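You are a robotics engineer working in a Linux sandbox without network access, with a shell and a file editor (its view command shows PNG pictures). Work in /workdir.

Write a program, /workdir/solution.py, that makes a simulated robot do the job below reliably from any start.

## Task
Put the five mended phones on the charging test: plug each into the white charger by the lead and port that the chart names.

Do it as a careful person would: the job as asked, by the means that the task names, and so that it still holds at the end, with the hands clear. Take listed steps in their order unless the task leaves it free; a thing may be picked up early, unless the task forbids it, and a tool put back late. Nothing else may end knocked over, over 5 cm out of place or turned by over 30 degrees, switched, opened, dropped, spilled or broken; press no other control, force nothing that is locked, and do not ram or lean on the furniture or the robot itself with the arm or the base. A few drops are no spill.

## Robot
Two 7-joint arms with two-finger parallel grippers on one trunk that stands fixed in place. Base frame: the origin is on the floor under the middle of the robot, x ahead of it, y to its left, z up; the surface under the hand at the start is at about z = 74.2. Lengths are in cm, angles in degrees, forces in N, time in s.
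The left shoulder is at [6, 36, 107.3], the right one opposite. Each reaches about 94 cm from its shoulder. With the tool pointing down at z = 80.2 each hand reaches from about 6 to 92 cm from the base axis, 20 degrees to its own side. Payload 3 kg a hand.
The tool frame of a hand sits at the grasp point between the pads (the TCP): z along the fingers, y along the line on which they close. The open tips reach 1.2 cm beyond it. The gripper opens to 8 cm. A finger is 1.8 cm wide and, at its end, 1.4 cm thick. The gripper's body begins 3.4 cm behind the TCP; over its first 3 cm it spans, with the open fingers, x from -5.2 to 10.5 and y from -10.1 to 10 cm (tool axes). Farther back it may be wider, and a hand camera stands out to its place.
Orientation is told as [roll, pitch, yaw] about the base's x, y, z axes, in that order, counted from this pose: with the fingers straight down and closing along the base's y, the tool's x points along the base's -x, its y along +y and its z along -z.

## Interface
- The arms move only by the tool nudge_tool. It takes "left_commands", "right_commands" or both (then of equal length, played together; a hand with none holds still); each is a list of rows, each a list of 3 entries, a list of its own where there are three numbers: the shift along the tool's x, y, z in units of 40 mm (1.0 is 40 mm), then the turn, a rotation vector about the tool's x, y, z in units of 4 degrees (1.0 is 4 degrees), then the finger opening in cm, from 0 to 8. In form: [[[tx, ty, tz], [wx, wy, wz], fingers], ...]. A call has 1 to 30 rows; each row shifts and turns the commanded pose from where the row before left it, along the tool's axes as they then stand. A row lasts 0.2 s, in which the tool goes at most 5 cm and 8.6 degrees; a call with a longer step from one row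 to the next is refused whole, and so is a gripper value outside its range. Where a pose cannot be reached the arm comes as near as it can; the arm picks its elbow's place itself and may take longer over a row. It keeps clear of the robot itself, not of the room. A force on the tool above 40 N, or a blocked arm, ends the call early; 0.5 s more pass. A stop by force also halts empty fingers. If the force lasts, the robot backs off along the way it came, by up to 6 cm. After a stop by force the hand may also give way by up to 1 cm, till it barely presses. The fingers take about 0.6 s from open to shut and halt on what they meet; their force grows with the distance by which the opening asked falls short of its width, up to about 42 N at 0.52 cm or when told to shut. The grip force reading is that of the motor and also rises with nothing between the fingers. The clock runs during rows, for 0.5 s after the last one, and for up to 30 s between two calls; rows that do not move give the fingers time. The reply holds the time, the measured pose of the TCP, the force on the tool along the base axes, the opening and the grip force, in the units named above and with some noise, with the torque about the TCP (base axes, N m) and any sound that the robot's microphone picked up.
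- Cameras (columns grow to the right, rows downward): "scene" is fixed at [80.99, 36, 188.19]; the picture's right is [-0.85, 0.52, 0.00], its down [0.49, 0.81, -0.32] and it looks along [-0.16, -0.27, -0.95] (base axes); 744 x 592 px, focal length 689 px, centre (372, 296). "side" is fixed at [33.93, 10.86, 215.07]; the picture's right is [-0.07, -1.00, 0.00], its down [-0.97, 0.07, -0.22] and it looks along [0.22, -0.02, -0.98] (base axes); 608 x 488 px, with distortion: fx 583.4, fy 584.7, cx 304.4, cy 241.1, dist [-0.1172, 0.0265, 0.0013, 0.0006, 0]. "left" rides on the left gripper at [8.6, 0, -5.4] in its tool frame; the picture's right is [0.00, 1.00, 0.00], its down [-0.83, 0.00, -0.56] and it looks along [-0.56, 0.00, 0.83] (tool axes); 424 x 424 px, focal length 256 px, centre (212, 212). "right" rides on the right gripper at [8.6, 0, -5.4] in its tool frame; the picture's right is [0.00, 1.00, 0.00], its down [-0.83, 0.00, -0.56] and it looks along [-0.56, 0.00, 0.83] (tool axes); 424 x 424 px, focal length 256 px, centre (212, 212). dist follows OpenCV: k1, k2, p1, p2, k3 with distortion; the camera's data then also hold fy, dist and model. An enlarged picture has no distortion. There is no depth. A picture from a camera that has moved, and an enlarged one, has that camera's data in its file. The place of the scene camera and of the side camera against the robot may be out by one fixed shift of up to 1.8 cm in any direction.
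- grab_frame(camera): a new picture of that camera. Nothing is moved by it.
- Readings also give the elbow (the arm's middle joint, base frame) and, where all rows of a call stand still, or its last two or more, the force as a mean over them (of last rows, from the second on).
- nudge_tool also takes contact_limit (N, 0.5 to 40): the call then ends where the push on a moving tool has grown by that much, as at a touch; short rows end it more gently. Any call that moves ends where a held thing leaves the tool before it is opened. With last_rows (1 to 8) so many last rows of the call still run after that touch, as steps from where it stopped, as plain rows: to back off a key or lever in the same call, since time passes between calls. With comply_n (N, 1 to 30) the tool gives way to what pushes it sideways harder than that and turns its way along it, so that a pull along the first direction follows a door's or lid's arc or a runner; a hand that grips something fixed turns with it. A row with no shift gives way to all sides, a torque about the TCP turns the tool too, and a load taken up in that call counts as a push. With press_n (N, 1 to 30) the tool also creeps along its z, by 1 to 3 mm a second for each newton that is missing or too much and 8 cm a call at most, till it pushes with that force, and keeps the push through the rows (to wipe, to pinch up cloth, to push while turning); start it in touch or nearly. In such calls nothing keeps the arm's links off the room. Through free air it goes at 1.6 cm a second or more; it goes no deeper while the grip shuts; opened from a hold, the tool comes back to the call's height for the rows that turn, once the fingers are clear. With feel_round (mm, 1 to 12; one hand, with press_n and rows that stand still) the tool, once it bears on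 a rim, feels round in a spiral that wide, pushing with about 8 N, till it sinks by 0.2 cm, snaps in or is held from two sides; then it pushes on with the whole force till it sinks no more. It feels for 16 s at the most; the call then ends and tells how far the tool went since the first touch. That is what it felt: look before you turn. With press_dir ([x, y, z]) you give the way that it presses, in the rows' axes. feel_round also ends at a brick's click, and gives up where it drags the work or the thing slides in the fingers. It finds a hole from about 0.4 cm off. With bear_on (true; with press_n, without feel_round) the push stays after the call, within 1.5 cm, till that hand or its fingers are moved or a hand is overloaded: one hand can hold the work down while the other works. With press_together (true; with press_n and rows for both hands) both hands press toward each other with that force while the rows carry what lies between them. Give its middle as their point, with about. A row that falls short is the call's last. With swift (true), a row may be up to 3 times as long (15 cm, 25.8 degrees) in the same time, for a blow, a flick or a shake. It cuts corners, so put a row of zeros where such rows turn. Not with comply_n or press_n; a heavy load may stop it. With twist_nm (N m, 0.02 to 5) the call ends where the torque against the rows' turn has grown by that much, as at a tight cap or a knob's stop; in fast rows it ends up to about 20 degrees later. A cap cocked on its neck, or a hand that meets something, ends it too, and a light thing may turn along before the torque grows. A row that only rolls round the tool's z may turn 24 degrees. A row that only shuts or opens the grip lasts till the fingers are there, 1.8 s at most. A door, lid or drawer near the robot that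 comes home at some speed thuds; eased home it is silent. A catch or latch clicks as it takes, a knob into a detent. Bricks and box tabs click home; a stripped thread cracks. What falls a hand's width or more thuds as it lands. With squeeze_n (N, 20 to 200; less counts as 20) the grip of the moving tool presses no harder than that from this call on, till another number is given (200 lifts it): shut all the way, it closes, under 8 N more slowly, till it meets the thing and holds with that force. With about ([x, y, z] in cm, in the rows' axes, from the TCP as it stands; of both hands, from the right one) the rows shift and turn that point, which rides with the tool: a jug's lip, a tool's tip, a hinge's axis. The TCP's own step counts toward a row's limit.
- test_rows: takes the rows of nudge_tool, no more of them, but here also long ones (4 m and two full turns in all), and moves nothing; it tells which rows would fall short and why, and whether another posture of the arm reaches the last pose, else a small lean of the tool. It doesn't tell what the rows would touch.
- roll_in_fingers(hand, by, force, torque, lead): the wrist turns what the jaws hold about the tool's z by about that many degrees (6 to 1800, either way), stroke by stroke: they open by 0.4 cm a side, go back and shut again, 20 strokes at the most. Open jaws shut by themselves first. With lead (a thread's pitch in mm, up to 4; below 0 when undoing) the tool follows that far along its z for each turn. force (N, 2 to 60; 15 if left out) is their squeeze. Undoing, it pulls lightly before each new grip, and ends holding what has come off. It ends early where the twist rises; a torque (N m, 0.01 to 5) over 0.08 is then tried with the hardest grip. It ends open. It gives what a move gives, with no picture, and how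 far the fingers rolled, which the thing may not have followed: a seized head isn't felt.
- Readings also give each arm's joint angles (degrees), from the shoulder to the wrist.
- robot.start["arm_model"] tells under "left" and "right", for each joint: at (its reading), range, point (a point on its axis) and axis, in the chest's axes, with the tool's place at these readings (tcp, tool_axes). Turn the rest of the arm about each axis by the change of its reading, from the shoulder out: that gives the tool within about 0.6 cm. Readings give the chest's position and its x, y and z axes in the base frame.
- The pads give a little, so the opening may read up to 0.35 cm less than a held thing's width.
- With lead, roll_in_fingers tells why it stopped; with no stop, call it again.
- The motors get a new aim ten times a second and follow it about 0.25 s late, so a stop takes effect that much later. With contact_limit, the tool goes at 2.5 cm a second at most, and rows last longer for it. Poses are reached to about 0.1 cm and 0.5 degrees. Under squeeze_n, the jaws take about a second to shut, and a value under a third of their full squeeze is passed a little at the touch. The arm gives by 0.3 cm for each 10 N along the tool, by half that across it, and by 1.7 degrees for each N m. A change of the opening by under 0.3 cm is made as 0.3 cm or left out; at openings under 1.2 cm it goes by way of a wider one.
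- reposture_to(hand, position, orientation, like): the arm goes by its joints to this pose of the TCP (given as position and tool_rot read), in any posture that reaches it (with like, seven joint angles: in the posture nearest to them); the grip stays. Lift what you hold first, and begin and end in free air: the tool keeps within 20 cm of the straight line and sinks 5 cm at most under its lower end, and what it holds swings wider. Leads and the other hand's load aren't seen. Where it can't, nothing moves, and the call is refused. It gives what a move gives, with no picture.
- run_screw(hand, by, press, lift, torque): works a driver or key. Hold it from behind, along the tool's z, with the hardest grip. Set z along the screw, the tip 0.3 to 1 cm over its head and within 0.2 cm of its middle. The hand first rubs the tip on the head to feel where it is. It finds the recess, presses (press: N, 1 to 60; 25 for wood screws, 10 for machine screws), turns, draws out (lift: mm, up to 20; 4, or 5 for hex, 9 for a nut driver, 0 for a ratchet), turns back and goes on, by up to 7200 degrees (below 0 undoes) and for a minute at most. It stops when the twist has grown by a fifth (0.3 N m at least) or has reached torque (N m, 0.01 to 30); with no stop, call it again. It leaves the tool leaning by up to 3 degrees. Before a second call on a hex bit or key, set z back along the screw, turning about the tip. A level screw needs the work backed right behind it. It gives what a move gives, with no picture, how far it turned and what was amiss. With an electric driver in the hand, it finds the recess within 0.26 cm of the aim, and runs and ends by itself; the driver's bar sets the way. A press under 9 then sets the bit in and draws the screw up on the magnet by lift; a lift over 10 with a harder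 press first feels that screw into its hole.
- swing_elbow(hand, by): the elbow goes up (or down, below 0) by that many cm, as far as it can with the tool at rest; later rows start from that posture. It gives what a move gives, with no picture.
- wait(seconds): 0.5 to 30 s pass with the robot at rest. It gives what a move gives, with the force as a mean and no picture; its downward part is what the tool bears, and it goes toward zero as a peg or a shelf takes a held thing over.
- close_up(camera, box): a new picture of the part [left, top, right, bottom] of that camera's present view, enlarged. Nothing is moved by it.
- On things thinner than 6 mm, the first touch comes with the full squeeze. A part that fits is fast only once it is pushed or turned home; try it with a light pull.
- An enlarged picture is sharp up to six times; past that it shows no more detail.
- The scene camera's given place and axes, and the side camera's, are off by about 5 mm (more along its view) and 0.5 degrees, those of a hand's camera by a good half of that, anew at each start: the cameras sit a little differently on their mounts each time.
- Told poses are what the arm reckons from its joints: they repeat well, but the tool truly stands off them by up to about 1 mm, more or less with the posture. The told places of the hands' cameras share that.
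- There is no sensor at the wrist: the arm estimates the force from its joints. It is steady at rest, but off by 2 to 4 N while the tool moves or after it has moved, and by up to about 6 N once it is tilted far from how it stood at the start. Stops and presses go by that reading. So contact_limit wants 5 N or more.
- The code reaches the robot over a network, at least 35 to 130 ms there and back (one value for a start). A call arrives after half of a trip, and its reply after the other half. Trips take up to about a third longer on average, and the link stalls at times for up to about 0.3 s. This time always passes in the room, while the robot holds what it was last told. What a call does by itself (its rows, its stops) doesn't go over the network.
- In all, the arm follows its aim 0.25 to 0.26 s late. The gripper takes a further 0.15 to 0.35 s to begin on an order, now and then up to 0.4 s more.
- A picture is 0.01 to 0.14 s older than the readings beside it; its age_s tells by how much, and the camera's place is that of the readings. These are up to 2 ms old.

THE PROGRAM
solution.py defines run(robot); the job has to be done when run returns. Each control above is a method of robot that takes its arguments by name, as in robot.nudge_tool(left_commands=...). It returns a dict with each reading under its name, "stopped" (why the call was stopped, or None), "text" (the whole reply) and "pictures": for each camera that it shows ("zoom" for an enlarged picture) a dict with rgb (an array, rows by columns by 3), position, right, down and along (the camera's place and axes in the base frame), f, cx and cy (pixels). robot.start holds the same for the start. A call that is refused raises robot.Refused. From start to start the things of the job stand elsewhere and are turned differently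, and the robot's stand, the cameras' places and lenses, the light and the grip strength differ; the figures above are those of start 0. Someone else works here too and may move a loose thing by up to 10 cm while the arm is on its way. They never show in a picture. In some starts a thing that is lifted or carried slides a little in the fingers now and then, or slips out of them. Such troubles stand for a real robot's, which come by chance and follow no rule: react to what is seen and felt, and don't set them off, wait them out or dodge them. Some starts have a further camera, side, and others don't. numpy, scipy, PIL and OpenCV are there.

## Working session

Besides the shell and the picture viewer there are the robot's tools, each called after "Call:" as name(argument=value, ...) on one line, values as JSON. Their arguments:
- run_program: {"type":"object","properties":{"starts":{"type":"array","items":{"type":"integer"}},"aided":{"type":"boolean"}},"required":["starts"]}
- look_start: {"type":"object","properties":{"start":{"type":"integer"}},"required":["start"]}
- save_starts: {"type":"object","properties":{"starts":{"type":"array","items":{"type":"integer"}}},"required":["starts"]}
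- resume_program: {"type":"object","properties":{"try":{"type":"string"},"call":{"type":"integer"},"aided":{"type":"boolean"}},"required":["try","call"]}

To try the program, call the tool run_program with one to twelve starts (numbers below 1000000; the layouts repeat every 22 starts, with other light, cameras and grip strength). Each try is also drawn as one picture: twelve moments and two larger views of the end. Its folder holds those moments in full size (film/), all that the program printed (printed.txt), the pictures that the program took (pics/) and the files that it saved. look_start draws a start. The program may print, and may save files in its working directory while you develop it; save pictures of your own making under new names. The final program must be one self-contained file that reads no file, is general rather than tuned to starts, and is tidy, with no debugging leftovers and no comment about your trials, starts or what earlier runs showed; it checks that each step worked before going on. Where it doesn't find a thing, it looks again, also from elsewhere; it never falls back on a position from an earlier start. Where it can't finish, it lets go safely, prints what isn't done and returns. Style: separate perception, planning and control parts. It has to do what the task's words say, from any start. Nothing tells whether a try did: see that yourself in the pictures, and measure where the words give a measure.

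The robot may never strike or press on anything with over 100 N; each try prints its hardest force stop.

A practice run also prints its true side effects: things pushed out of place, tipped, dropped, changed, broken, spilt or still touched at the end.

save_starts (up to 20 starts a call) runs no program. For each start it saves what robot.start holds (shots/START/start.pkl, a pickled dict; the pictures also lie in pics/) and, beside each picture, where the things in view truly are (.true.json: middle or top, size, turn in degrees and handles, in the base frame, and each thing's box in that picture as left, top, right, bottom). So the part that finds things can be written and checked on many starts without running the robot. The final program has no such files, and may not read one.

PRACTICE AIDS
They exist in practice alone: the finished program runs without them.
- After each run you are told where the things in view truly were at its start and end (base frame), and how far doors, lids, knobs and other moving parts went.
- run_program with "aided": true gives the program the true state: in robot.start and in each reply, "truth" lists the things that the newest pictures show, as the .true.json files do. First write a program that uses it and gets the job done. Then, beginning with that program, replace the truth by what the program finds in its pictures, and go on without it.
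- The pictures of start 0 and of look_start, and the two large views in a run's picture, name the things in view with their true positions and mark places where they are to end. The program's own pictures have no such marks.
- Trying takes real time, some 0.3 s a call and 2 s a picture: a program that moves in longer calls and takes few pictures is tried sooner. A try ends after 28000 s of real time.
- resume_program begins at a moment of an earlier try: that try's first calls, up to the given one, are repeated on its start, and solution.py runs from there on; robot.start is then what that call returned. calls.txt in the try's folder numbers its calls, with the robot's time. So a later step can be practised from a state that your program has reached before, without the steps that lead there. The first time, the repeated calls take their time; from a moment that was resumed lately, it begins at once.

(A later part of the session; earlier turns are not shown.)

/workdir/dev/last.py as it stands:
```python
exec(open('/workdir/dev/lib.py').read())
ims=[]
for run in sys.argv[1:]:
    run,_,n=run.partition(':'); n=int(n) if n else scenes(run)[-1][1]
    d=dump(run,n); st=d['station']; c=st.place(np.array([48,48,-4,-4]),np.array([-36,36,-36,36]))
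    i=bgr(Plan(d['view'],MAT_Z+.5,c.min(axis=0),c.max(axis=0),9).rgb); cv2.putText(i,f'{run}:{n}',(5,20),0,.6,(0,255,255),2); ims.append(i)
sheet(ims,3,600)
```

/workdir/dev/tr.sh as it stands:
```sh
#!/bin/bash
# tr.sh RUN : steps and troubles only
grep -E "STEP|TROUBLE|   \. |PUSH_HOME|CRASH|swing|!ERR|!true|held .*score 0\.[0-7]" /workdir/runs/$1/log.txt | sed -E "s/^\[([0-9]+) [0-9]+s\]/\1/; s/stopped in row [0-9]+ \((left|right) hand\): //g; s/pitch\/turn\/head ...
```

Call:
run_program(starts=[138,147,142,149,151,133,135,144,148,153,140,145], aided=true)

```text
start 138: the program ran to its end; ended at 1157 s after 612 calls; force stops 0; side effects: none; picture: runs/058_start138/film.png
truly, at the start (base frame, cm): green lead middle [78.2, 34.2, 74.4]; large green plug middle [74.0, 24.6, 74.6], turned 169.0 degrees; oval green plug middle [78.4, 23.8, 74.5], turned 169.0 degrees; red lead middle [69.9, 26.6, 74.4]; large red plug middle [63.1, 18.7, 74.6], turned 152.0 degrees; small red plug middle [67.0, 16.7, 74.5], turned 152.0 degrees; yellow lead middle [63.8, -4.4, 74.5]; large yellow plug middle [59.2, 4.5, 74.6], turned -6.0 degrees; oval yellow plug middle [63.5, 4.0, 74.5], turned -6.0 degrees; white lead middle [58.0, -20.3, 74.3]; large white plug middle [58.5, -9.9, 74.5], turned -15.0 degrees; small white plug middle [62.7, -11.1, 74.5], turned -15.0 degrees; blue lead middle [73.6, -14.3, 74.4]; large blue plug middle [68.3, -5.2, 74.6], turned 18.0 degrees; oval blue plug middle [72.5, -3.9, 74.5], turned 18.0 degrees; main board middle [67.5, -39.3, 75.6], turned -90.0 degrees
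truly, at the end (base frame, cm): green lead middle [68.5, 15.3, 76.4]; large green plug middle [74.8, 7.6, 76.4], turned -90.0 degrees; oval green plug middle [80.4, 19.2, 80.0], turned -90.0 degrees; red lead middle [68.5, 7.8, 76.3]; large red plug middle [74.7, 0.4, 76.4], turned -90.0 degrees; small red plug middle [80.4, 11.6, 80.0], turned -90.0 degrees; yellow lead middle [70.0, 3.7, 76.4]; large yellow plug middle [74.8, 11.2, 76.4], turned -90.0 degrees; oval yellow plug middle [80.5, 4.0, 80.0], turned -90.0 degrees; white lead middle [68.8, -5.9, 76.2]; large white plug middle [74.7, -3.2, 76.4], turned -91.0 degrees; small white plug middle [80.4, -3.6, 80.1], turned -90.0 degrees; blue lead middle [70.8, -4.7, 77.7]; large blue plug middle [74.8, 4.0, 76.4], turned -90.0 degrees; oval blue plug middle [80.4, -11.2, 80.0], turned -90.0 degrees
All five phones are plugged in as the chart says.

start 147: the program ran to its end; ended at 1153 s after 626 calls; force stops 0; side effects: none; picture: runs/058_start147/film.png
truly, at the start (base frame, cm): green lead middle [75.0, 29.5, 74.4]; large green plug middle [70.7, 19.9, 74.6], turned 168.0 degrees; oval green plug middle [75.1, 19.0, 74.5], turned 168.0 degrees; red lead middle [65.8, 28.5, 74.4]; large red plug middle [62.4, 18.6, 74.6], turned 173.0 degrees; small red plug middle [66.8, 18.2, 74.5], turned 173.0 degrees; yellow lead middle [67.1, -9.5, 74.4]; large yellow plug middle [67.6, 0.9, 74.6], turned -15.0 degrees; oval yellow plug middle [71.9, -0.2, 74.5], turned -15.0 degrees; white lead middle [56.4, -24.4, 74.3]; large white plug middle [56.9, -14.0, 74.4], turned -15.0 degrees; small white plug middle [61.1, -15.2, 74.5], turned -15.0 degrees; blue lead middle [74.2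, -30.8, 74.4]; large blue plug middle [76.1, -20.5, 74.6], turned -23.0 degrees; oval blue plug middle [80.2, -22.2, 74.5], turned -23.0 degrees; main board middle [67.5, -44.3, 75.6], turned -90.0 degrees
truly, at the end (base frame, cm): green lead middle [70.1, 9.1, 77.2]; large green plug middle [74.8, 2.6, 76.4], turned -90.0 degrees; oval green plug middle [80.5, 14.2, 80.0], turned -90.0 degrees; red lead middle [68.5, 2.8, 76.4]; large red plug middle [74.7, -4.6, 76.4], turned -90.0 degrees; small red plug middle [80.4, 6.6, 80.0], turned -90.0 degrees; yellow lead middle [68.9, 3.4, 76.7]; large yellow plug middle [74.8, 6.2, 76.4], turned -90.0 degrees; oval yellow plug middle [80.5, -1.0, 80.0], turned -90.0 degrees; white lead middle [68.5, -10.2, 76.4]; large white plug middle [74.7, -8.2, 76.4], turned -90.0 degrees; small white plug middle [80.4, -8.6, 80.1], turned -90.0 degrees; blue lead middle [68.8, -10.3, 76.4]; large blue plug middle [74.8, -1.0, 76.4], turned -90.0 degrees; oval blue plug middle [80.4, -16.2, 80.0], turned -90.0 degrees
All five phones are plugged in as the chart says.

start 142: the program ran to its end; ended at 1038 s after 563 calls; force stops 0; side effects: none; picture: runs/058_start142/film.png
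truly, at the start (base frame, cm): green lead middle [63.7, 27.2, 74.4]; large green plug middle [62.6, 16.8, 74.6], turned -174.0 degrees; oval green plug middle [67.0, 17.3, 74.5], turned -174.0 degrees; red lead middle [60.2, 12.2, 74.6]; large red plug middle [58.6, 2.5, 74.6], turned 172.0 degrees; small red plug middle [63.0, 1.9, 74.5], turned 172.0 degrees; yellow lead middle [54.8, 0.2, 74.4]; large yellow plug middle [54.7, 10.6, 74.6], turned -12.0 degrees; oval yellow plug middle [59.0, 9.7, 74.5], turned -12.0 degrees; white lead middle [62.6, -22.0, 74.4]; large white plug middle [55.6, -14.4, 74.6], turned 30.0 degrees; small white plug middle [59.2, -12.1, 74.5], turned 31.0 degrees; blue lead middle [66.7, -28.0, 74.5]; large blue plug middle [61.0, -19.3, 74.6], turned 20.0 degrees; oval blue plug middle [65.2, -17.7, 74.5], turned 23.0 degrees; mended phone middle [77.5, 14.2, 80.0], turned -90.0 degrees
truly, at the end (base frame, cm): green lead middle [58.5, 10.4, 76.3]; large green plug middle [64.8, 2.6, 76.4], turned -90.0 degrees; oval green plug middle [70.4, 14.2, 80.0], turned -90.0 degrees; red lead middle [58.4, 1.3, 76.4]; large red plug middle [64.7, -4.6, 76.4], turned -90.0 degrees; small red plug middle [70.4, 6.6, 80.0], turned -90.0 degrees; yellow lead middle [58.2, 1.1, 76.3]; large yellow plug middle [64.7, 6.2, 76.4], turned -90.0 degrees; oval yellow plug middle [70.4, -1.0, 80.0], turned -90.0 degrees; white lead middle [58.7, -10.9, 76.5]; large white plug middle [64.7, -8.2, 76.4], turned -90.0 degrees; small white plug middle [70.4, -8.6, 80.1], turned -90.0 degrees; blue lead middle [58.7, -10.1, 76.5]; large blue plug middle [64.7, -1.0, 76.4], turned -90.0 degrees; oval blue plug middle [70.4, -16.1, 80.0], turned -90.0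 degrees
Trying again: something lies under the fingers
All five phones are plugged in as the chart says.

start 149: the program ran to its end; ended at 1350 s after 678 calls; force stops 0; side effects: none; picture: runs/058_start149/film.png
truly, at the start (base frame, cm): green lead middle [66.0, 38.5, 74.5]; large green plug middle [68.4, 28.2, 74.6], turned -154.0 degrees; oval green plug middle [72.3, 30.2, 74.5], turned -154.0 degrees; red lead middle [63.4, 37.7, 74.6]; large red plug middle [57.1, 29.3, 74.4], turned 155.0 degrees; small red plug middle [61.0, 27.6, 74.6], turned 153.0 degrees; yellow lead middle [68.6, 4.4, 74.4]; large yellow plug middle [64.5, 14.1, 74.6], turned 11.0 degrees; oval yellow plug middle [68.9, 14.9, 74.5], turned 11.0 degrees; white lead middle [64.1, -14.5, 74.5]; large white plug middle [63.4, -3.8, 74.6], turned -8.0 degrees; small white plug middle [67.5, -4.9, 74.6], turned -8.0 degrees; blue lead middle [66.4, -8.4, 74.5]; large blue plug middle [65.4, 2.1, 74.6], turned -7.0 degrees; oval blue plug middle [69.7, 1.5, 74.6], turned -6.0 degrees; main board middle [67.5, -29.3, 75.6], turned -90.0 degrees
truly, at the end (base frame, cm): green lead middle [70.2, 25.1, 76.6]; large green plug middle [74.8, 17.6, 76.4], turned 90.0 degrees; oval green plug middle [80.4, 29.1, 80.0], turned 90.0 degrees; red lead middle [68.4, 18.0, 76.4]; large red plug middle [74.7, 10.4, 76.4], turned -91.0 degrees; small red plug middle [80.4, 21.6, 80.0], turned -90.0 degrees; yellow lead middle [68.6, 14.9, 76.3]; large yellow plug middle [74.7, 21.2, 76.4], turned -91.0 degrees; oval yellow plug middle [80.5, 14.0, 80.0], turned -90.0 degrees; white lead middle [68.5, 5.9, 76.5]; large white plug middle [74.7, 6.8, 76.4],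 turned -90.0 degrees; small white plug middle [80.4, 6.4, 80.1], turned -90.0 degrees; blue lead middle [68.7, 4.5, 76.7]; large blue plug middle [74.8, 14.0, 76.4], turned -90.0 degrees; oval blue plug middle [80.4, -1.2, 80.0], turned -90.0 degrees
Trying again: the fingers do not hold the lead properly: 0.37 cm
All five phones are plugged in as the chart says.

start 151: the program ran to its end; ended at 997 s after 518 calls; force stops 0; side effects: none; picture: runs/058_start151/film.png
truly, at the start (base frame, cm): green lead middle [74.2, 28.2, 74.4]; large green plug middle [67.1, 20.5, 74.6], turned 150.0 degrees; oval green plug middle [71.0, 18.3, 74.5], turned 150.0 degrees; red lead middle [62.8, 22.4, 74.4]; large red plug middle [58.4, 12.9, 74.6], turned 168.0 degrees; small red plug middle [62.7, 12.0, 74.5], turned 168.0 degrees; yellow lead middle [60.4, -9.5, 74.4]; large yellow plug middle [60.8, 1.0, 74.6], turned -14.0 degrees; oval yellow plug middle [65.1, -0.1, 74.5], turned -14.0 degrees; white lead middle [58.6, -22.0, 74.4]; large white plug middle [51.4, -14.5, 74.4], turned 32.0 degrees; small white plug middle [54.9, -12.4, 74.5], turned 30.0 degrees; blue lead middle [62.5, -29.7, 74.5]; large blue plug middle [64.2, -19.5, 74.6], turned -21.0 degrees; oval blue plug middle [68.3, -20.8, 74.5], turned -22.0 degrees; mended phone middle [82.5, 14.2, 80.0], turned -90.0 degrees
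truly, at the end (base frame, cm): green lead middle [63.5, 10.3, 76.3]; large green plug middle [69.8, 2.6, 76.4], turned -90.0 degrees; oval green plug middle [75.4, 14.1, 80.0], turned -90.0 degrees; red lead middle [63.5, 2.9, 76.3]; large red plug middle [69.7, -4.6, 76.4], turned -90.0 degrees; small red plug middle [75.4, 6.6, 80.0], turned -90.0 degrees; yellow lead middle [63.5, 0.1, 76.2]; large yellow plug middle [69.7, 6.2, 76.4], turned -89.0 degrees; oval yellow plug middle [75.4, -1.1, 80.0], turned -90.0 degrees; white lead middle [64.1, -11.2, 76.1]; large white plug middle [69.7, -8.2, 76.4], turned -90.0 degrees; small white plug middle [75.4, -8.6, 80.1], turned -90.0 degrees; blue lead middle [65.3, -9.1, 77.7]; large blue plug middle [69.8, -1.0, 76.4], turned -90.0 degrees; oval blue plug middle [75.4, -16.2, 80.0], turned -90.0 degrees
All five phones are plugged in as the chart says.

start 133: the program ran to its end; ended at 981 s after 504 calls; force stops 0; side effects: none; picture: runs/058_start133/film.png
truly, at the start (base frame, cm): green lead middle [79.9, 29.8, 74.4]; large green plug middle [78.0, 19.5, 74.6], turned -178.0 degrees; oval green plug middle [82.4, 19.6, 74.5], turned -178.0 degrees; red lead middle [66.5, 28.6, 74.4]; large red plug middle [62.8, 18.7, 74.6], turned 172.0 degrees; small red plug middle [67.2, 18.2, 74.5], turned 172.0 degrees; yellow lead middle [57.4, -3.5, 74.3]; large yellow plug middle [58.5, 7.0, 74.5], turned -18.0 degrees; oval yellow plug middle [62.7, 5.6, 74.5], turned -18.0 degrees; white lead middle [55.1, -16.8, 74.3]; large white plug middle [51.1, -7.2, 74.4], turned 10.0 degrees; small white plug middle [55.5, -6.5, 74.4], turned 11.0 degrees; blue lead middle [70.9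, -19.0, 74.4]; large blue plug middle [68.2, -8.9, 74.6], turned 3.0 degrees; oval blue plug middle [72.6, -8.7, 74.5], turned 3.0 degrees; mended phone middle [87.5, -16.2, 80.0], turned -90.0 degrees
truly, at the end (base frame, cm): green lead middle [69.8, 9.1, 77.5]; large green plug middle [74.7, 2.6, 76.4], turned -90.0 degrees; oval green plug middle [80.5, 14.2, 80.0], turned -90.0 degrees; red lead middle [68.4, 2.8, 76.5]; large red plug middle [74.7, -4.6, 76.4], turned -90.0 degrees; small red plug middle [80.4, 6.5, 80.0], turned -90.0 degrees; yellow lead middle [68.2, 1.5, 76.3]; large yellow plug middle [74.7, 6.2, 76.4], turned -90.0 degrees; oval yellow plug middle [80.5, -1.0, 80.1], turned -90.0 degrees; white lead middle [68.9, -11.2, 76.4]; large white plug middle [74.7, -8.2, 76.4], turned -90.0 degrees; small white plug middle [80.4, -8.6, 80.1], turned -90.0 degrees; blue lead middle [68.7, -10.1, 76.3]; large blue plug middle [74.7, -1.0, 76.4], turned -90.0 degrees; oval blue plug middle [80.5, -16.2, 80.0], turned -90.0 degrees
All five phones are plugged in as the chart says.

start 135: the program ran to its end; ended at 1238 s after 686 calls; force stops 0; side effects: none; picture: runs/058_start135/film.png
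truly, at the start (base frame, cm): green lead middle [66.4, 29.1, 74.4]; large green plug middle [60.3, 20.6, 74.6], turned 157.0 degrees; oval green plug middle [64.3, 18.9, 74.5], turned 157.0 degrees; red lead middle [36.1, 12.8, 74.2]; large red plug middle [37.7, 2.5, 74.4], turned -159.0 degrees; small red plug middle [41.8, 4.1, 74.3], turned -159.0 degrees; yellow lead middle [51.6, 4.3, 74.4]; large yellow plug middle [52.8, 14.7, 74.6], turned -19.0 degrees; oval yellow plug middle [57.0, 13.3, 74.5], turned -19.0 degrees; white lead middle [37.4, -20.8, 74.2]; large white plug middle [42.0, -11.5, 74.4], turned -39.0 degrees; small white plug middle [45.4, -14.3, 74.5], turned -39.0 degrees; blue lead middle [57.8, -17.7, 74.4]; large blue plug middle [53.5, -8.2, 74.6], turned 12.0 degrees; oval blue plug middle [57.8, -7.3, 74.5], turned 12.0 degrees; mended phone middle [72.5, -16.2, 80.0], turned -90.0 degrees
truly, at the end (base frame, cm): green lead middle [53.5, 10.3, 76.3]; large green plug middle [59.7, 2.6, 76.4], turned -90.0 degrees; oval green plug middle [65.4, 14.2, 80.0], turned -90.0 degrees; red lead middle [53.4, 2.7, 76.4]; large red plug middle [59.7, -4.6, 76.4], turned -90.0 degrees; small red plug middle [65.4, 6.6, 80.0], turned -90.0 degrees; yellow lead middle [53.1, 1.9, 76.4]; large yellow plug middle [59.7, 6.2, 76.4], turned -90.0 degrees; oval yellow plug middle [65.4, -1.0, 80.0], turned -90.0 degrees; white lead middle [53.8, -11.2, 76.4]; large white plug middle [59.7, -8.2, 76.4], turned -91.0 degrees; small white plug middle [65.4, -8.7, 80.1], turned -90.0 degrees; blue lead middle [53.8, -10.2, 76.4]; large blue plug middle [59.7, -1.0, 76.4], turned -90.0 degrees; oval blue plug middle [65.4, -16.2, 80.0], turned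 -90.0 degrees
Trying again: something lies under the fingers
Trying again: something lies under the fingers
Trying again: something lies under the fingers
All five phones are plugged in as the chart says.

start 144: the program ran to its end; ended at 1073 s after 549 calls; force stops 0; side effects: none; picture: runs/058_start144/film.png
truly, at the start (base frame, cm): green lead middle [68.6, 28.9, 74.4]; large green plug middle [67.8, 18.5, 74.6], turned -172.0 degrees; oval green plug middle [72.2, 19.1, 74.5], turned -172.0 degrees; red lead middle [43.3, 12.2, 74.2]; large red plug middle [41.6, 1.8, 74.4], turned -177.0 degrees; small red plug middle [46.0, 2.1, 74.3], turned -177.0 degrees; yellow lead middle [57.4, 2.9, 74.4]; large yellow plug middle [58.0, 13.4, 74.6], turned -16.0 degrees; oval yellow plug middle [62.3, 12.1, 74.5], turned -16.0 degrees; white lead middle [60.1, -30.3, 74.4]; large white plug middle [53.7, -22.1, 74.6], turned 26.0 degrees; small white plug middle [57.7, -20.2, 74.5], turned 26.0 degrees; blue lead middle [67.9, -27.9, 74.4]; large blue plug middle [64.2, -18.1, 74.6], turned 8.0 degrees; oval blue plug middle [68.6, -17.5, 74.5], turned 8.0 degrees; mended phone middle [77.5, -16.2, 80.0], turned -90.0 degrees
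truly, at the end (base frame, cm): green lead middle [58.5, 10.2, 76.3]; large green plug middle [64.8, 2.6, 76.4], turned -90.0 degrees; oval green plug middle [70.5, 14.3, 80.0], turned -90.0 degrees; red lead middle [58.5, 2.7, 76.3]; large red plug middle [64.7, -4.6, 76.4], turned -90.0 degrees; small red plug middle [70.4, 6.6, 80.0], turned -90.0 degrees; yellow lead middle [58.1, 1.8, 76.3]; large yellow plug middle [64.7, 6.2, 76.4], turned -90.0 degrees; oval yellow plug middle [70.5, -1.0, 80.0], turned -90.0 degrees; white lead middle [58.4, -9.8, 76.4]; large white plug middle [64.7, -8.2, 76.4], turned -90.0 degrees; small white plug middle [70.4, -8.7, 80.1], turned -90.0 degrees; blue lead middle [58.8, -10.2, 76.3]; large blue plug middle [64.7, -1.0, 76.4], turned -90.0 degrees; oval blue plug middle [70.4, -16.2, 80.0], turned -90.0 degrees
All five phones are plugged in as the chart says.

start 148: the program ran to its end; ended at 1035 s after 516 calls; force stops 0; side effects: none; picture: runs/058_start148/film.png
truly, at the start (base frame, cm): green lead middle [70.0, 37.2, 74.4]; large green plug middle [64.6, 28.2, 74.6], turned 161.0 degrees; oval green plug middle [68.8, 26.8, 74.5], turned 161.0 degrees; red lead middle [48.4, 34.7, 74.2]; large red plug middle [48.2, 24.2, 74.4], turned -169.0 degrees; small red plug middle [52.5, 25.1, 74.3], turned -169.0 degrees; yellow lead middle [53.4, 15.2, 74.3]; large yellow plug middle [56.7, 25.2, 74.6], turned -30.0 degrees; oval yellow plug middle [60.5, 23.0, 74.5], turned -30.0 degrees; white lead middle [63.9, 0.4, 74.5]; large white plug middle [63.7, 9.8, 74.6], turned 7.0 degrees; small white plug middle [68.1, 10.2, 74.5], turned 7.0 degrees; blue lead middle [62.8, -11.1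, 74.4]; large blue plug middle [66.3, -1.2, 74.6], turned -32.0 degrees; oval blue plug middle [70.0, -3.5, 74.5], turned -32.0 degrees; main board middle [62.5, -29.3, 75.6], turned -90.0 degrees
truly, at the end (base frame, cm): green lead middle [63.4, 24.2, 76.2]; large green plug middle [69.8, 17.6, 76.4], turned -90.0 degrees; oval green plug middle [75.4, 29.2, 80.0], turned -90.0 degrees; red lead middle [63.3, 17.8, 76.7]; large red plug middle [69.7, 10.4, 76.4], turned -90.0 degrees; small red plug middle [75.4, 21.6, 80.0], turned -90.0 degrees; yellow lead middle [63.5, 15.0, 76.3]; large yellow plug middle [69.7, 21.2, 76.4], turned -90.0 degrees; oval yellow plug middle [75.5, 14.0, 80.0], turned -90.0 degrees; white lead middle [63.6, 8.5, 76.4]; large white plug middle [69.8, 6.8, 76.4], turned -90.0 degrees; small white plug middle [75.4, 6.4, 80.1], turned -90.0 degrees; blue lead middle [63.9, 4.6, 76.2]; large blue plug middle [69.7, 14.0, 76.4], turned -90.0 degrees; oval blue plug middle [75.4, -1.2, 80.0], turned -90.0 degrees
All five phones are plugged in as the chart says.

start 153: the program ran to its end; ended at 1168 s after 594 calls; force stops 0; side effects: none; picture: runs/058_start153/film.png
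truly, at the start (base frame, cm): green lead middle [66.3, 23.9, 74.4]; large green plug middle [62.9, 14.0, 74.6], turned 173.0 degrees; oval green plug middle [67.3, 13.5, 74.5], turned 173.0 degrees; red lead middle [55.9, 12.3, 74.4]; large red plug middle [54.1, 2.0, 74.6], turned -178.0 degrees; small red plug middle [58.5, 2.3, 74.5], turned -178.0 degrees; yellow lead middle [62.6, -15.8, 74.4]; large yellow plug middle [60.3, -5.7, 74.6], turned 2.0 degrees; oval yellow plug middle [64.4, -5.4, 74.5], turned -4.0 degrees; white lead middle [54.2, -13.8, 74.3]; large white plug middle [49.3, -4.6, 74.4], turned 16.0 degrees; small white plug middle [53.4, -3.5, 74.4], turned 17.0 degrees; blue lead middle [72.4, -30.6, 74.4]; large blue plug middle [70.5, -20.3, 74.6], turned -2.0 degrees; oval blue plug middle [74.9, -20.5, 74.5], turned -2.0 degrees; main board middle [62.5, -44.3, 75.6], turned -90.0 degrees
truly, at the end (base frame, cm): green lead middle [63.5, 10.2, 76.2]; large green plug middle [69.7, 2.6, 76.4], turned -90.0 degrees; oval green plug middle [75.5, 14.2, 80.0], turned -90.0 degrees; red lead middle [63.4, 2.4, 76.5]; large red plug middle [69.7, -4.6, 76.4], turned -90.0 degrees; small red plug middle [75.4, 6.5, 80.0], turned -90.0 degrees; yellow lead middle [63.6, 0.4, 76.2]; large yellow plug middle [69.8, 6.2, 76.4], turned -90.0 degrees; oval yellow plug middle [75.4, -1.0, 80.0], turned -90.0 degrees; white lead middle [63.8, -10.7, 76.2]; large white plug middle [69.7, -8.2, 76.4], turned -90.0 degrees; small white plug middle [75.4, -8.6, 80.1], turned -90.0 degrees; blue lead middle [65.3, -9.0, 77.9]; large blue plug middle [69.8, -1.0, 76.4], turned -90.0 degrees; oval blue plug middle [75.5, -16.2, 80.0], turned -90.0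 degrees
All five phones are plugged in as the chart says.

start 140: the program ran to its end; ended at 996 s after 506 calls; force stops 0; side effects: none; picture: runs/058_start140/film.png
truly, at the start (base frame, cm): green lead middle [75.0, 41.0, 74.4]; large green plug middle [70.0, 31.8, 74.6], turned 164.0 degrees; oval green plug middle [74.2, 30.6, 74.5], turned 164.0 degrees; red lead middle [52.7, 38.5, 74.3]; large red plug middle [51.5, 28.1, 74.4], turned -174.0 degrees; small red plug middle [55.9, 28.6, 74.5], turned -174.0 degrees; yellow lead middle [59.9, 4.9, 74.5]; large yellow plug middle [58.8, 11.9, 74.6], turned 16.0 degrees; oval yellow plug middle [63.0, 13.1, 74.5], turned 16.0 degrees; white lead middle [61.2, -9.3, 74.4]; large white plug middle [53.9, -1.8, 74.6], turned 31.0 degrees; small white plug middle [57.7, 0.5, 74.5], turned 32.0 degrees; blue lead middle [59.7, -14.1, 74.6]; large blue plug middle [63.9, -4.5, 74.6], turned -37.0 degrees; oval blue plug middle [68.0, -7.5, 74.6], turned -39.0 degrees; mended phone middle [82.5, 29.2, 80.0], turned -90.0 degrees
truly, at the end (base frame, cm): green lead middle [64.9, 24.1, 77.2]; large green plug middle [69.7, 17.6, 76.4], turned -90.0 degrees; oval green plug middle [75.4, 29.2, 80.0], turned -90.0 degrees; red lead middle [63.5, 17.6, 76.1]; large red plug middle [69.7, 10.4, 76.4], turned -90.0 degrees; small red plug middle [75.4, 21.6, 80.0], turned -90.0 degrees; yellow lead middle [64.7, 19.8, 76.9]; large yellow plug middle [69.7, 21.2, 76.4], turned -89.0 degrees; oval yellow plug middle [75.4, 14.0, 80.0], turned -90.0 degrees; white lead middle [63.9, 3.8, 76.4]; large white plug middle [69.8, 6.8, 76.4], turned -90.0 degrees; small white plug middle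 [75.4, 6.4, 80.1], turned -90.0 degrees; blue lead middle [63.9, 4.7, 76.4]; large blue plug middle [69.8, 14.0, 76.4], turned -90.0 degrees; oval blue plug middle [75.4, -1.2, 80.0], turned -90.0 degrees
All five phones are plugged in as the chart says.

start 145: the program ran to its end; ended at 965 s after 519 calls; force stops 0; side effects: none; picture: runs/058_start145/film.png
truly, at the start (base frame, cm): green lead middle [70.3, 23.6, 74.4]; large green plug middle [65.3, 14.5, 74.6], turned 164.0 degrees; oval green plug middle [69.6, 13.2, 74.5], turned 164.0 degrees; red lead middle [57.6, 23.0, 74.4]; large red plug middle [52.1, 14.0, 74.4], turned 161.0 degrees; small red plug middle [56.3, 12.6, 74.5], turned 161.0 degrees; yellow lead middle [59.9, -15.6, 74.4]; large yellow plug middle [54.2, -6.6, 74.6], turned 11.0 degrees; oval yellow plug middle [58.5, -5.8, 74.5], turned 11.0 degrees; white lead middle [53.6, -22.2, 74.3]; large white plug middle [51.2, -12.0, 74.4], turned 1.0 degrees; small white plug middle [55.5, -12.0, 74.5], turned 2.0 degrees; blue lead middle [74.4, -27.6, 74.4]; large blue plug middle [67.7, -19.5, 74.6], turned 27.0 degrees; oval blue plug middle [71.7, -17.5, 74.5], turned 27.0 degrees; mended phone middle [82.5, -16.2, 80.0], turned -90.0 degrees
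truly, at the end (base frame, cm): green lead middle [63.3, 9.0, 76.4]; large green plug middle [69.7, 2.6, 76.4], turned -90.0 degrees; oval green plug middle [75.4, 14.2, 80.0], turned -90.0 degrees; red lead middle [63.4, 2.8, 76.2]; large red plug middle [69.7, -4.6, 76.4], turned -90.0 degrees; small red plug middle [75.4, 6.6, 80.0], turned -90.0 degrees; yellow lead middle [63.9, -0.8, 76.2]; large yellow plug middle [69.7, 6.2, 76.4], turned -90.0 degrees; oval yellow plug middle [75.4, -1.0, 80.0], turned -90.0 degrees; white lead middle [63.4, -9.9, 76.3]; large white plug middle [69.7, -8.2, 76.4], turned -90.0 degrees; small white plug middle [75.3, -8.7, 80.0], turned -90.0 degrees; blue lead middle [63.8, -10.2, 76.4]; large blue plug middle [69.7, -1.0, 76.4], turned -90.0 degrees; oval blue plug middle [75.4, -16.2, 80.0], turned -90.0 degrees
All five phones are plugged in as the chart says.
```

```bash
cd /workdir; cp -r src src_058; rm -rf runs/058*/pics; for s in 142 135 149; do echo == $s; W=150 dev/tr.sh 058_start$s | grep -v swing; done; python dev/r5.py | grep ^058
```

```text
== 142
42 STEP yLr cost 4.2 at [16.3,11.3] pth -15 0 79  way [([29,2],62),([23,14],17)]
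82 STEP rLl cost 21.4 at [12.1,4.2] pth 0 0 -105 goal ([19.7,-4.8],-135) way LOW []
110 STEP rLl cost 8.8 at [19.4,-4.7] pth -15 0 -120  way [([21,18],-95),([22,5],-65)]
150 STEP wLr cost 25.2 at [15.1,-13.6] pth -15 0 120  way [([29,-18],73),([25,-5],33)]
192 STEP bLr cost 26.0 at [11.3,-16.9] pth 0 0 110 goal ([18.9,-19.9],110) way LOW []
218 STEP bLr cost 19.0 at [18.7,-19.8] pth -15 0 114  way [([16,-21],115),([22,-9],75)]
258 STEP gLl cost 30.3 cord 2 at [8.8,22.4] pth -15 0 -86 goal ([14.8,31.8],-86) way LOW []
287 STEP gLl cost 19.2 at [15.0,26.6] pth -15 0 -96  way [([26,22],-81),([24,9],-51)]
337 STEP bSr cost 0.4 at [13.9,-21.5] pth -15 0 -62  
376 STEP wSl cost 0.4 at [27.1,-20.9] pth -15 0 -92  
414 STEP gSl cost 15.5 at [22.2,20.6] pth -15 0 85  
421 TROUBLE something lies under the fingers
438 STEP gSl cost 23.7 at [22.2,20.6] pth -15 0 85  
478 STEP rSl cost 3 at [19.7,18.3] pth -15 0 66  
515 STEP ySl cost 0 at [29.9,-3.0] pth -15 0 -104  
== 135
42 STEP yLr cost 8.0 at [13.4,15.1] pth 0 0 72 goal ([16.4,22.7],72) way LOW []
68 STEP yLl cost 11.3 at [16.3,22.5] pth -15 0 72  way [([34,4],39),([24,13],9)]
110 STEP bLr cost 18.3 at [12.4,-7.4] pth 0 0 102 goal ([17,-1.5],102) way LOW []
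138 STEP bLr cost 2.5 at [16.9,-1.4] pth -15 0 102  way [([33,-10],50),([25,0],25)]
178 STEP wLr cost 19.0 at [24.2,-10.7] pth -15 0 52  way [([27,-20],80),([25,-7],40)]
218 STEP gLl cost 30 cord 2 at [3.9,25.8] pth -15 0 -112 goal ([12.8,26],-112) way LOW []
247 STEP gLl cost 19.0 at [14.4,22.1] pth -15 0 -116  way [([17,23],-118),([23,11],-73)]
287 STEP rLl cost 37.2 at [28.3,4.0] pth -15 0 -68  
332 STEP gSl cost 35 at [15.1,17.8] pth -15 0 58  
369 STEP ySl cost 47.3 cord 4 at [18.8,-2.4] pth 0 0 -42 goal ([27.5,8.2],-135) 
375 TROUBLE something lies under the fingers
392 STEP rSr cost 47.7 cord 3 at [21.5,5.3] pth 0 0 23 goal ([27.1,12.3],122) 
421 STEP wSl cost 35.4 at [25.2,-21.9] pth -15 0 -94  
460 STEP ySl cost 47.1 at [15.5,-5.1] pth -15 0 -38  
465 TROUBLE something lies under the fingers
482 STEP ySl cost 63.9 at [15.2,-5.5] pth -15 0 -42  
487 TROUBLE something lies under the fingers
504 STEP rSl cost 74 at [23.1,16.5] pth -15 0 74  
544 STEP ySl cost 46.5 cord 2 at [18.1,-3.0] pth 0 0 -43 goal ([32.9,2.5],-147) 
571 STEP bSl cost 0 at [33.4,-13.8] pth -15 0 -129  
599 STEP STICKS False
641 STEP ySl cost 6 at [36.0,-0.3] pth -15 0 -141  
== 149
43 STEP yLr cost 16.0 at [15.9,-0.5] pth 0 0 100 goal ([23.5,2.5],40) way LOW []
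72 SCENE d003 gL(12,15,-65) gS(9,16,-66) rL(23,16,-114) rS(19,14,-115) yL(23,3,65) yS(11,2,80) wL(18,-18,91) wS(16,-18,100) bL(18,-11,104|0.8) bS(-) !
72 STEP yLl cost 15.5 at [23.0,3.2] pth -15 0 65  way [([28,-4],73),([24,9],33)]
113 SCENE d008 gL(12,15,-64) gS(9,16,-65) rL(23,16,-114) rS(19,14,-115) yS(26,-10,-90) wL(19,-18,94) wS(16,-18,101) bL(19,-11,102|0.8) bS(-) !true [17
113 STEP rLl cost 27.8 at [23.3,15.5] pth -15 0 -114  way [([23,13],-94),([24,-0],-54)]
153 SCENE d013 gL(12,17,-16|0.8) gS(-) !true [11.6 18.4] z74.5 t90 rS(19,16,33) yS(26,-10,-92) wL(19,-18,94) wS(16,-18,101) bL(19,-11,100|0.8) bS(-) !
153 STEP gLl cost 49.4 cord 3 at [16.6,17.7] pth -15 0 -4 goal ([20,28.2],-4) way LOW []
159 TROUBLE the fingers do not hold the lead properly: 0.3 cm
176 SCENE d015 gL(12,17,-16|0.8) gS(-) !true [11.7 18.4] z74.5 t90 rS(19,16,35) yS(26,-10,-91) wL(19,-18,94) wS(16,-18,101) bL(19,-11,102|0.8) bS(-) !
176 STEP wLl cost 51.8 cord 9 at [18.4,-29.0] pth -15 180 88 goal ([26.4,27],0) 
205 STEP wLl cost 15.8 at [18.3,20.7] pth -15 0 -58  way [([33,-9],42),([23,-0],7)]
247 STEP bLr cost 26.3 at [18.8,-10.3] pth -15 0 98 goal ([22,-19.5],38) way LOW []
276 STEP bLl cost 33 at [22.2,-17.3] pth -15 0 73  
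316 STEP gLl cost 61.1 cord 12 at [25.1,15.1] pth -15 0 33 goal ([30,-15],0) 
344 SCENE d032 gL(19,-2,42|0.6) gS(18,-9,26) rS(20,18,82) yS(26,-10,-95) wS(31,-16,-117|0.8) bS(-) !true [ 7.4 -8. ] z74.6 t90
344 STEP gLl cost 47.9 cord 13 at [31.7,-9.4] pth -15 0 27 goal ([31,27],0) 
372 STEP gLl cost 53.4 cord 3 at [22.5,22.2] pth -15 180 -23 goal ([20.4,-15],0) way [([21,-29],162),([34,-25],102)]
406 SCENE d036 gL(14,-15,-6) gS(19,-28,-52) rS(20,18,83) yS(26,-10,-95) wS(31,-16,-121|0.8) bS(-) !true [ 7.5 -8. ] z74.5 t90
406 STEP gLl cost 19.3 at [13.8,-15.4] pth -15 0 -6  way [([31,3],45),([22,12],5)]
446 STEP bSl cost 17.1 cord 6 at [15.9,-6.0] pth -15 0 -14 goal ([19.8,-14.2],-82) 
483 STEP gSl cost 0 at [32.5,-1.7] pth -15 0 -129  
519 STEP bSl cost 0 at [18.2,-21.9] pth -15 0 -76  
555 STEP wSl cost 0 at [31.3,-15.6] pth -15 0 -120  
591 STEP rSl cost 3 at [19.8,17.9] pth -15 0 85  
627 STEP ySl cost 3 at [25.6,-10.1] pth -15 0 -95  
058_133 024 g l cord 2.0 at 3 25 p -15 t 0 h -88 -> 14.7 33.0 -88 way LOW | L -108  tilt 89 mid 74.4 
058_135 022 g l cord 2.0 at 4 26 p -15 t 0 h -112 -> 12.8 26.0 -112 way LOW | L -116  tilt 90 mid 74.4 
058_138 027 g l cord 2.0 at 6 26 p -15 t 0 h -101 -> 13.5 35.2 -101 way LOW | L -115  tilt 89 mid 74.4 
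058_140 025 g l cord 4.0 at 4 24 p -15 t 0 h -107 -> 13.1 34.8 -107 way LOW | L -111  tilt 90 mid 74.4 
058_142 027 g l cord 2.0 at 9 22 p -15 t 0 h -86 -> 14.8 31.8 -86 way LOW | L -96  tilt 89 mid 74.4 
058_144 020 b r cord 3.0 at 6 -23 p -15 t 0 h 98 -> 15.0 -23.1 98 way LOW | L 103  tilt 90 mid 74.4 
058_144 027 g l cord 2.0 at 4 24 p -15 t 0 h -86 -> 15.6 35.0 -86 way LOW | L -106  tilt 89 mid 74.4 
058_145 018 g l cord 6.0 at 8 24 p -15 t 0 h -105 -> 15.7 27.1 -105 way LOW | L -94  tilt 90 mid 74.4 
058_145 025 b r cord 6.0 at 4 -26 p 0 t 0 h 114 -> 13.5 -26.0 114 way LOW | L 109  tilt 90 mid 74.4 
058_147 025 g l cord 2.0 at 9 26 p -15 t 0 h -101 -> 13.7 33.4 -101 way LOW | L -116  tilt 89 mid 74.4 
058_148 025 g l cord 8.0 at 8 24 p -15 t 0 h -108 -> 26.0 -24.0 0 way  | L 67  tilt 90 mid 74.5 
058_149 015 g l cord 3.0 at 17 18 p -15 t 0 h -4 -> 20.0 28.2 -4 way LOW | L -16  tilt 90 mid 74.6 TR
058_149 017 w l cord 9.0 at 18 -29 p -15 t 180 h 88 -> 26.4 27.0 0 way  | L -58  tilt 90 mid 74.7 
058_149 032 g l cord 12.0 at 25 15 p -15 t 0 h 33 -> 30.0 -15.0 0 way  | L 42 FLIP tilt 94 mid 74.6 
058_149 034 g l cord 13.0 at 32 -9 p -15 t 0 h 27 -> 31.0 27.0 0 way  | L -28 FLIP tilt 90 mid 74.4 
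058_149 036 g l cord 3.0 at 23 22 p -15 t 180 h -23 -> 20.4 -15.0 0 way 21,-29,162,34,-25,102 | L -6 FLIP tilt 82 mid 74.6 
058_151 025 g l cord 3.0 at 6 26 p -15 t 0 h -121 -> 13.4 29.6 -121 way LOW | L -122  tilt 90 mid 74.4 
058_153 019 y r cord 3.0 at 16 -10 p -15 t 0 h 92 -> 21.0 27.0 0 way 37,10,94,38,23,54 | L -28  tilt 81 mid 74.5 
058_153 026 b r cord 2.0 at 6 -24 p -15 t 0 h 89 -> 15.0 -19.7 89 way LOW | L 92  tilt 88 mid 74.4 
```

```bash
cd /workdir; grep SCENE runs/058_start135/log.txt | awk '{printf "%s %s ",$1,$4}'; grep SCENE runs/058_start149/log.txt | awk '{printf "%s %s ",$1,$4}'; OMP_NUM_THREADS=1 python dev/last.py 058_start135:27 058_start135:32 058_start149:1 058_start149:13 058_start149:17 058_start149:24; for r in runs/058*; do grep -h "  seat" $r/log.txt | awk -v r=${r#runs/058_start} '{sub(/.*pushes /,""); n=NF; a=a" "n} END{print r,a}'; done; grep -h "gap" runs/058*/log.txt | grep -oE "(large|small) \([-0-9.]+" | sort | uniq -c | sort -k2,2 -k3,3 | awk '{printf "%s%s:%s ",substr($2,1,1),$3,$1}'
```

```text
[42 d001 [68 d003 [110 d008 [138 d010 [178 d015 [218 d020 [247 d022 [287 d027 [322 d032 [369 d042 [392 d044 [421 d046 [460 d051 [482 d053 [504 d055 [544 d060 [571 d062 [641 d071 [43 d001 [72 d003 [113 d008 [153 d013 [176 d015 [205 d017 [247 d022 [276 d024 [316 d030 [344 d032 [372 d034 [406 d036 [446 d041 [473 d043 [519 d053 [555 d058 [591 d063 [627 d068 133  1 1 1 1 1 1 1 3 1 1
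135  1 1 1 1 1 2 2 2 3 7 1
138  1 1 1 1 1 2 1 1 1 1
140  1 1 1 1 1 1 1 1 1 1
142  1 1 1 1 1 1 1 1 1 1
144  1 1 1 1 1 1 1 1 1 1
145  1 1 1 1 1 1 1 1 1 1
147  1 1 1 1 1 1 1 1 1 1
148  1 1 1 1 1 2 2 1 1 1
149  1 1 1 1 1 1 1 1 1 1
151  1 2 1 1 1 1 1 1 1 1
153  1 1 1 5 1 1 1 1 4 1
l(-0.01:13 l(-0.03:15 l(-0.05:19 l(-0.07:9 l(-0.09:4 l(-0.1:1 l(-0.11:8 l(-0.13:5 l(-0.14:2 l(-0.15:2 l(-0.16:1 l(-0.17:1 l(0.01:10 l(0.03:15 l(0.04:1 l(0.05:5 l(0.06:3 l(0.07:2 l(0.08:1 l(0.09:1 l(0.1:1 l(0.11:1 s(0.05:2 s(0.06:3 s(0.07:3 s(0.08:15 s(0.09:4 s(0.1:18 s(0.11:3 s(0.12:12 
```

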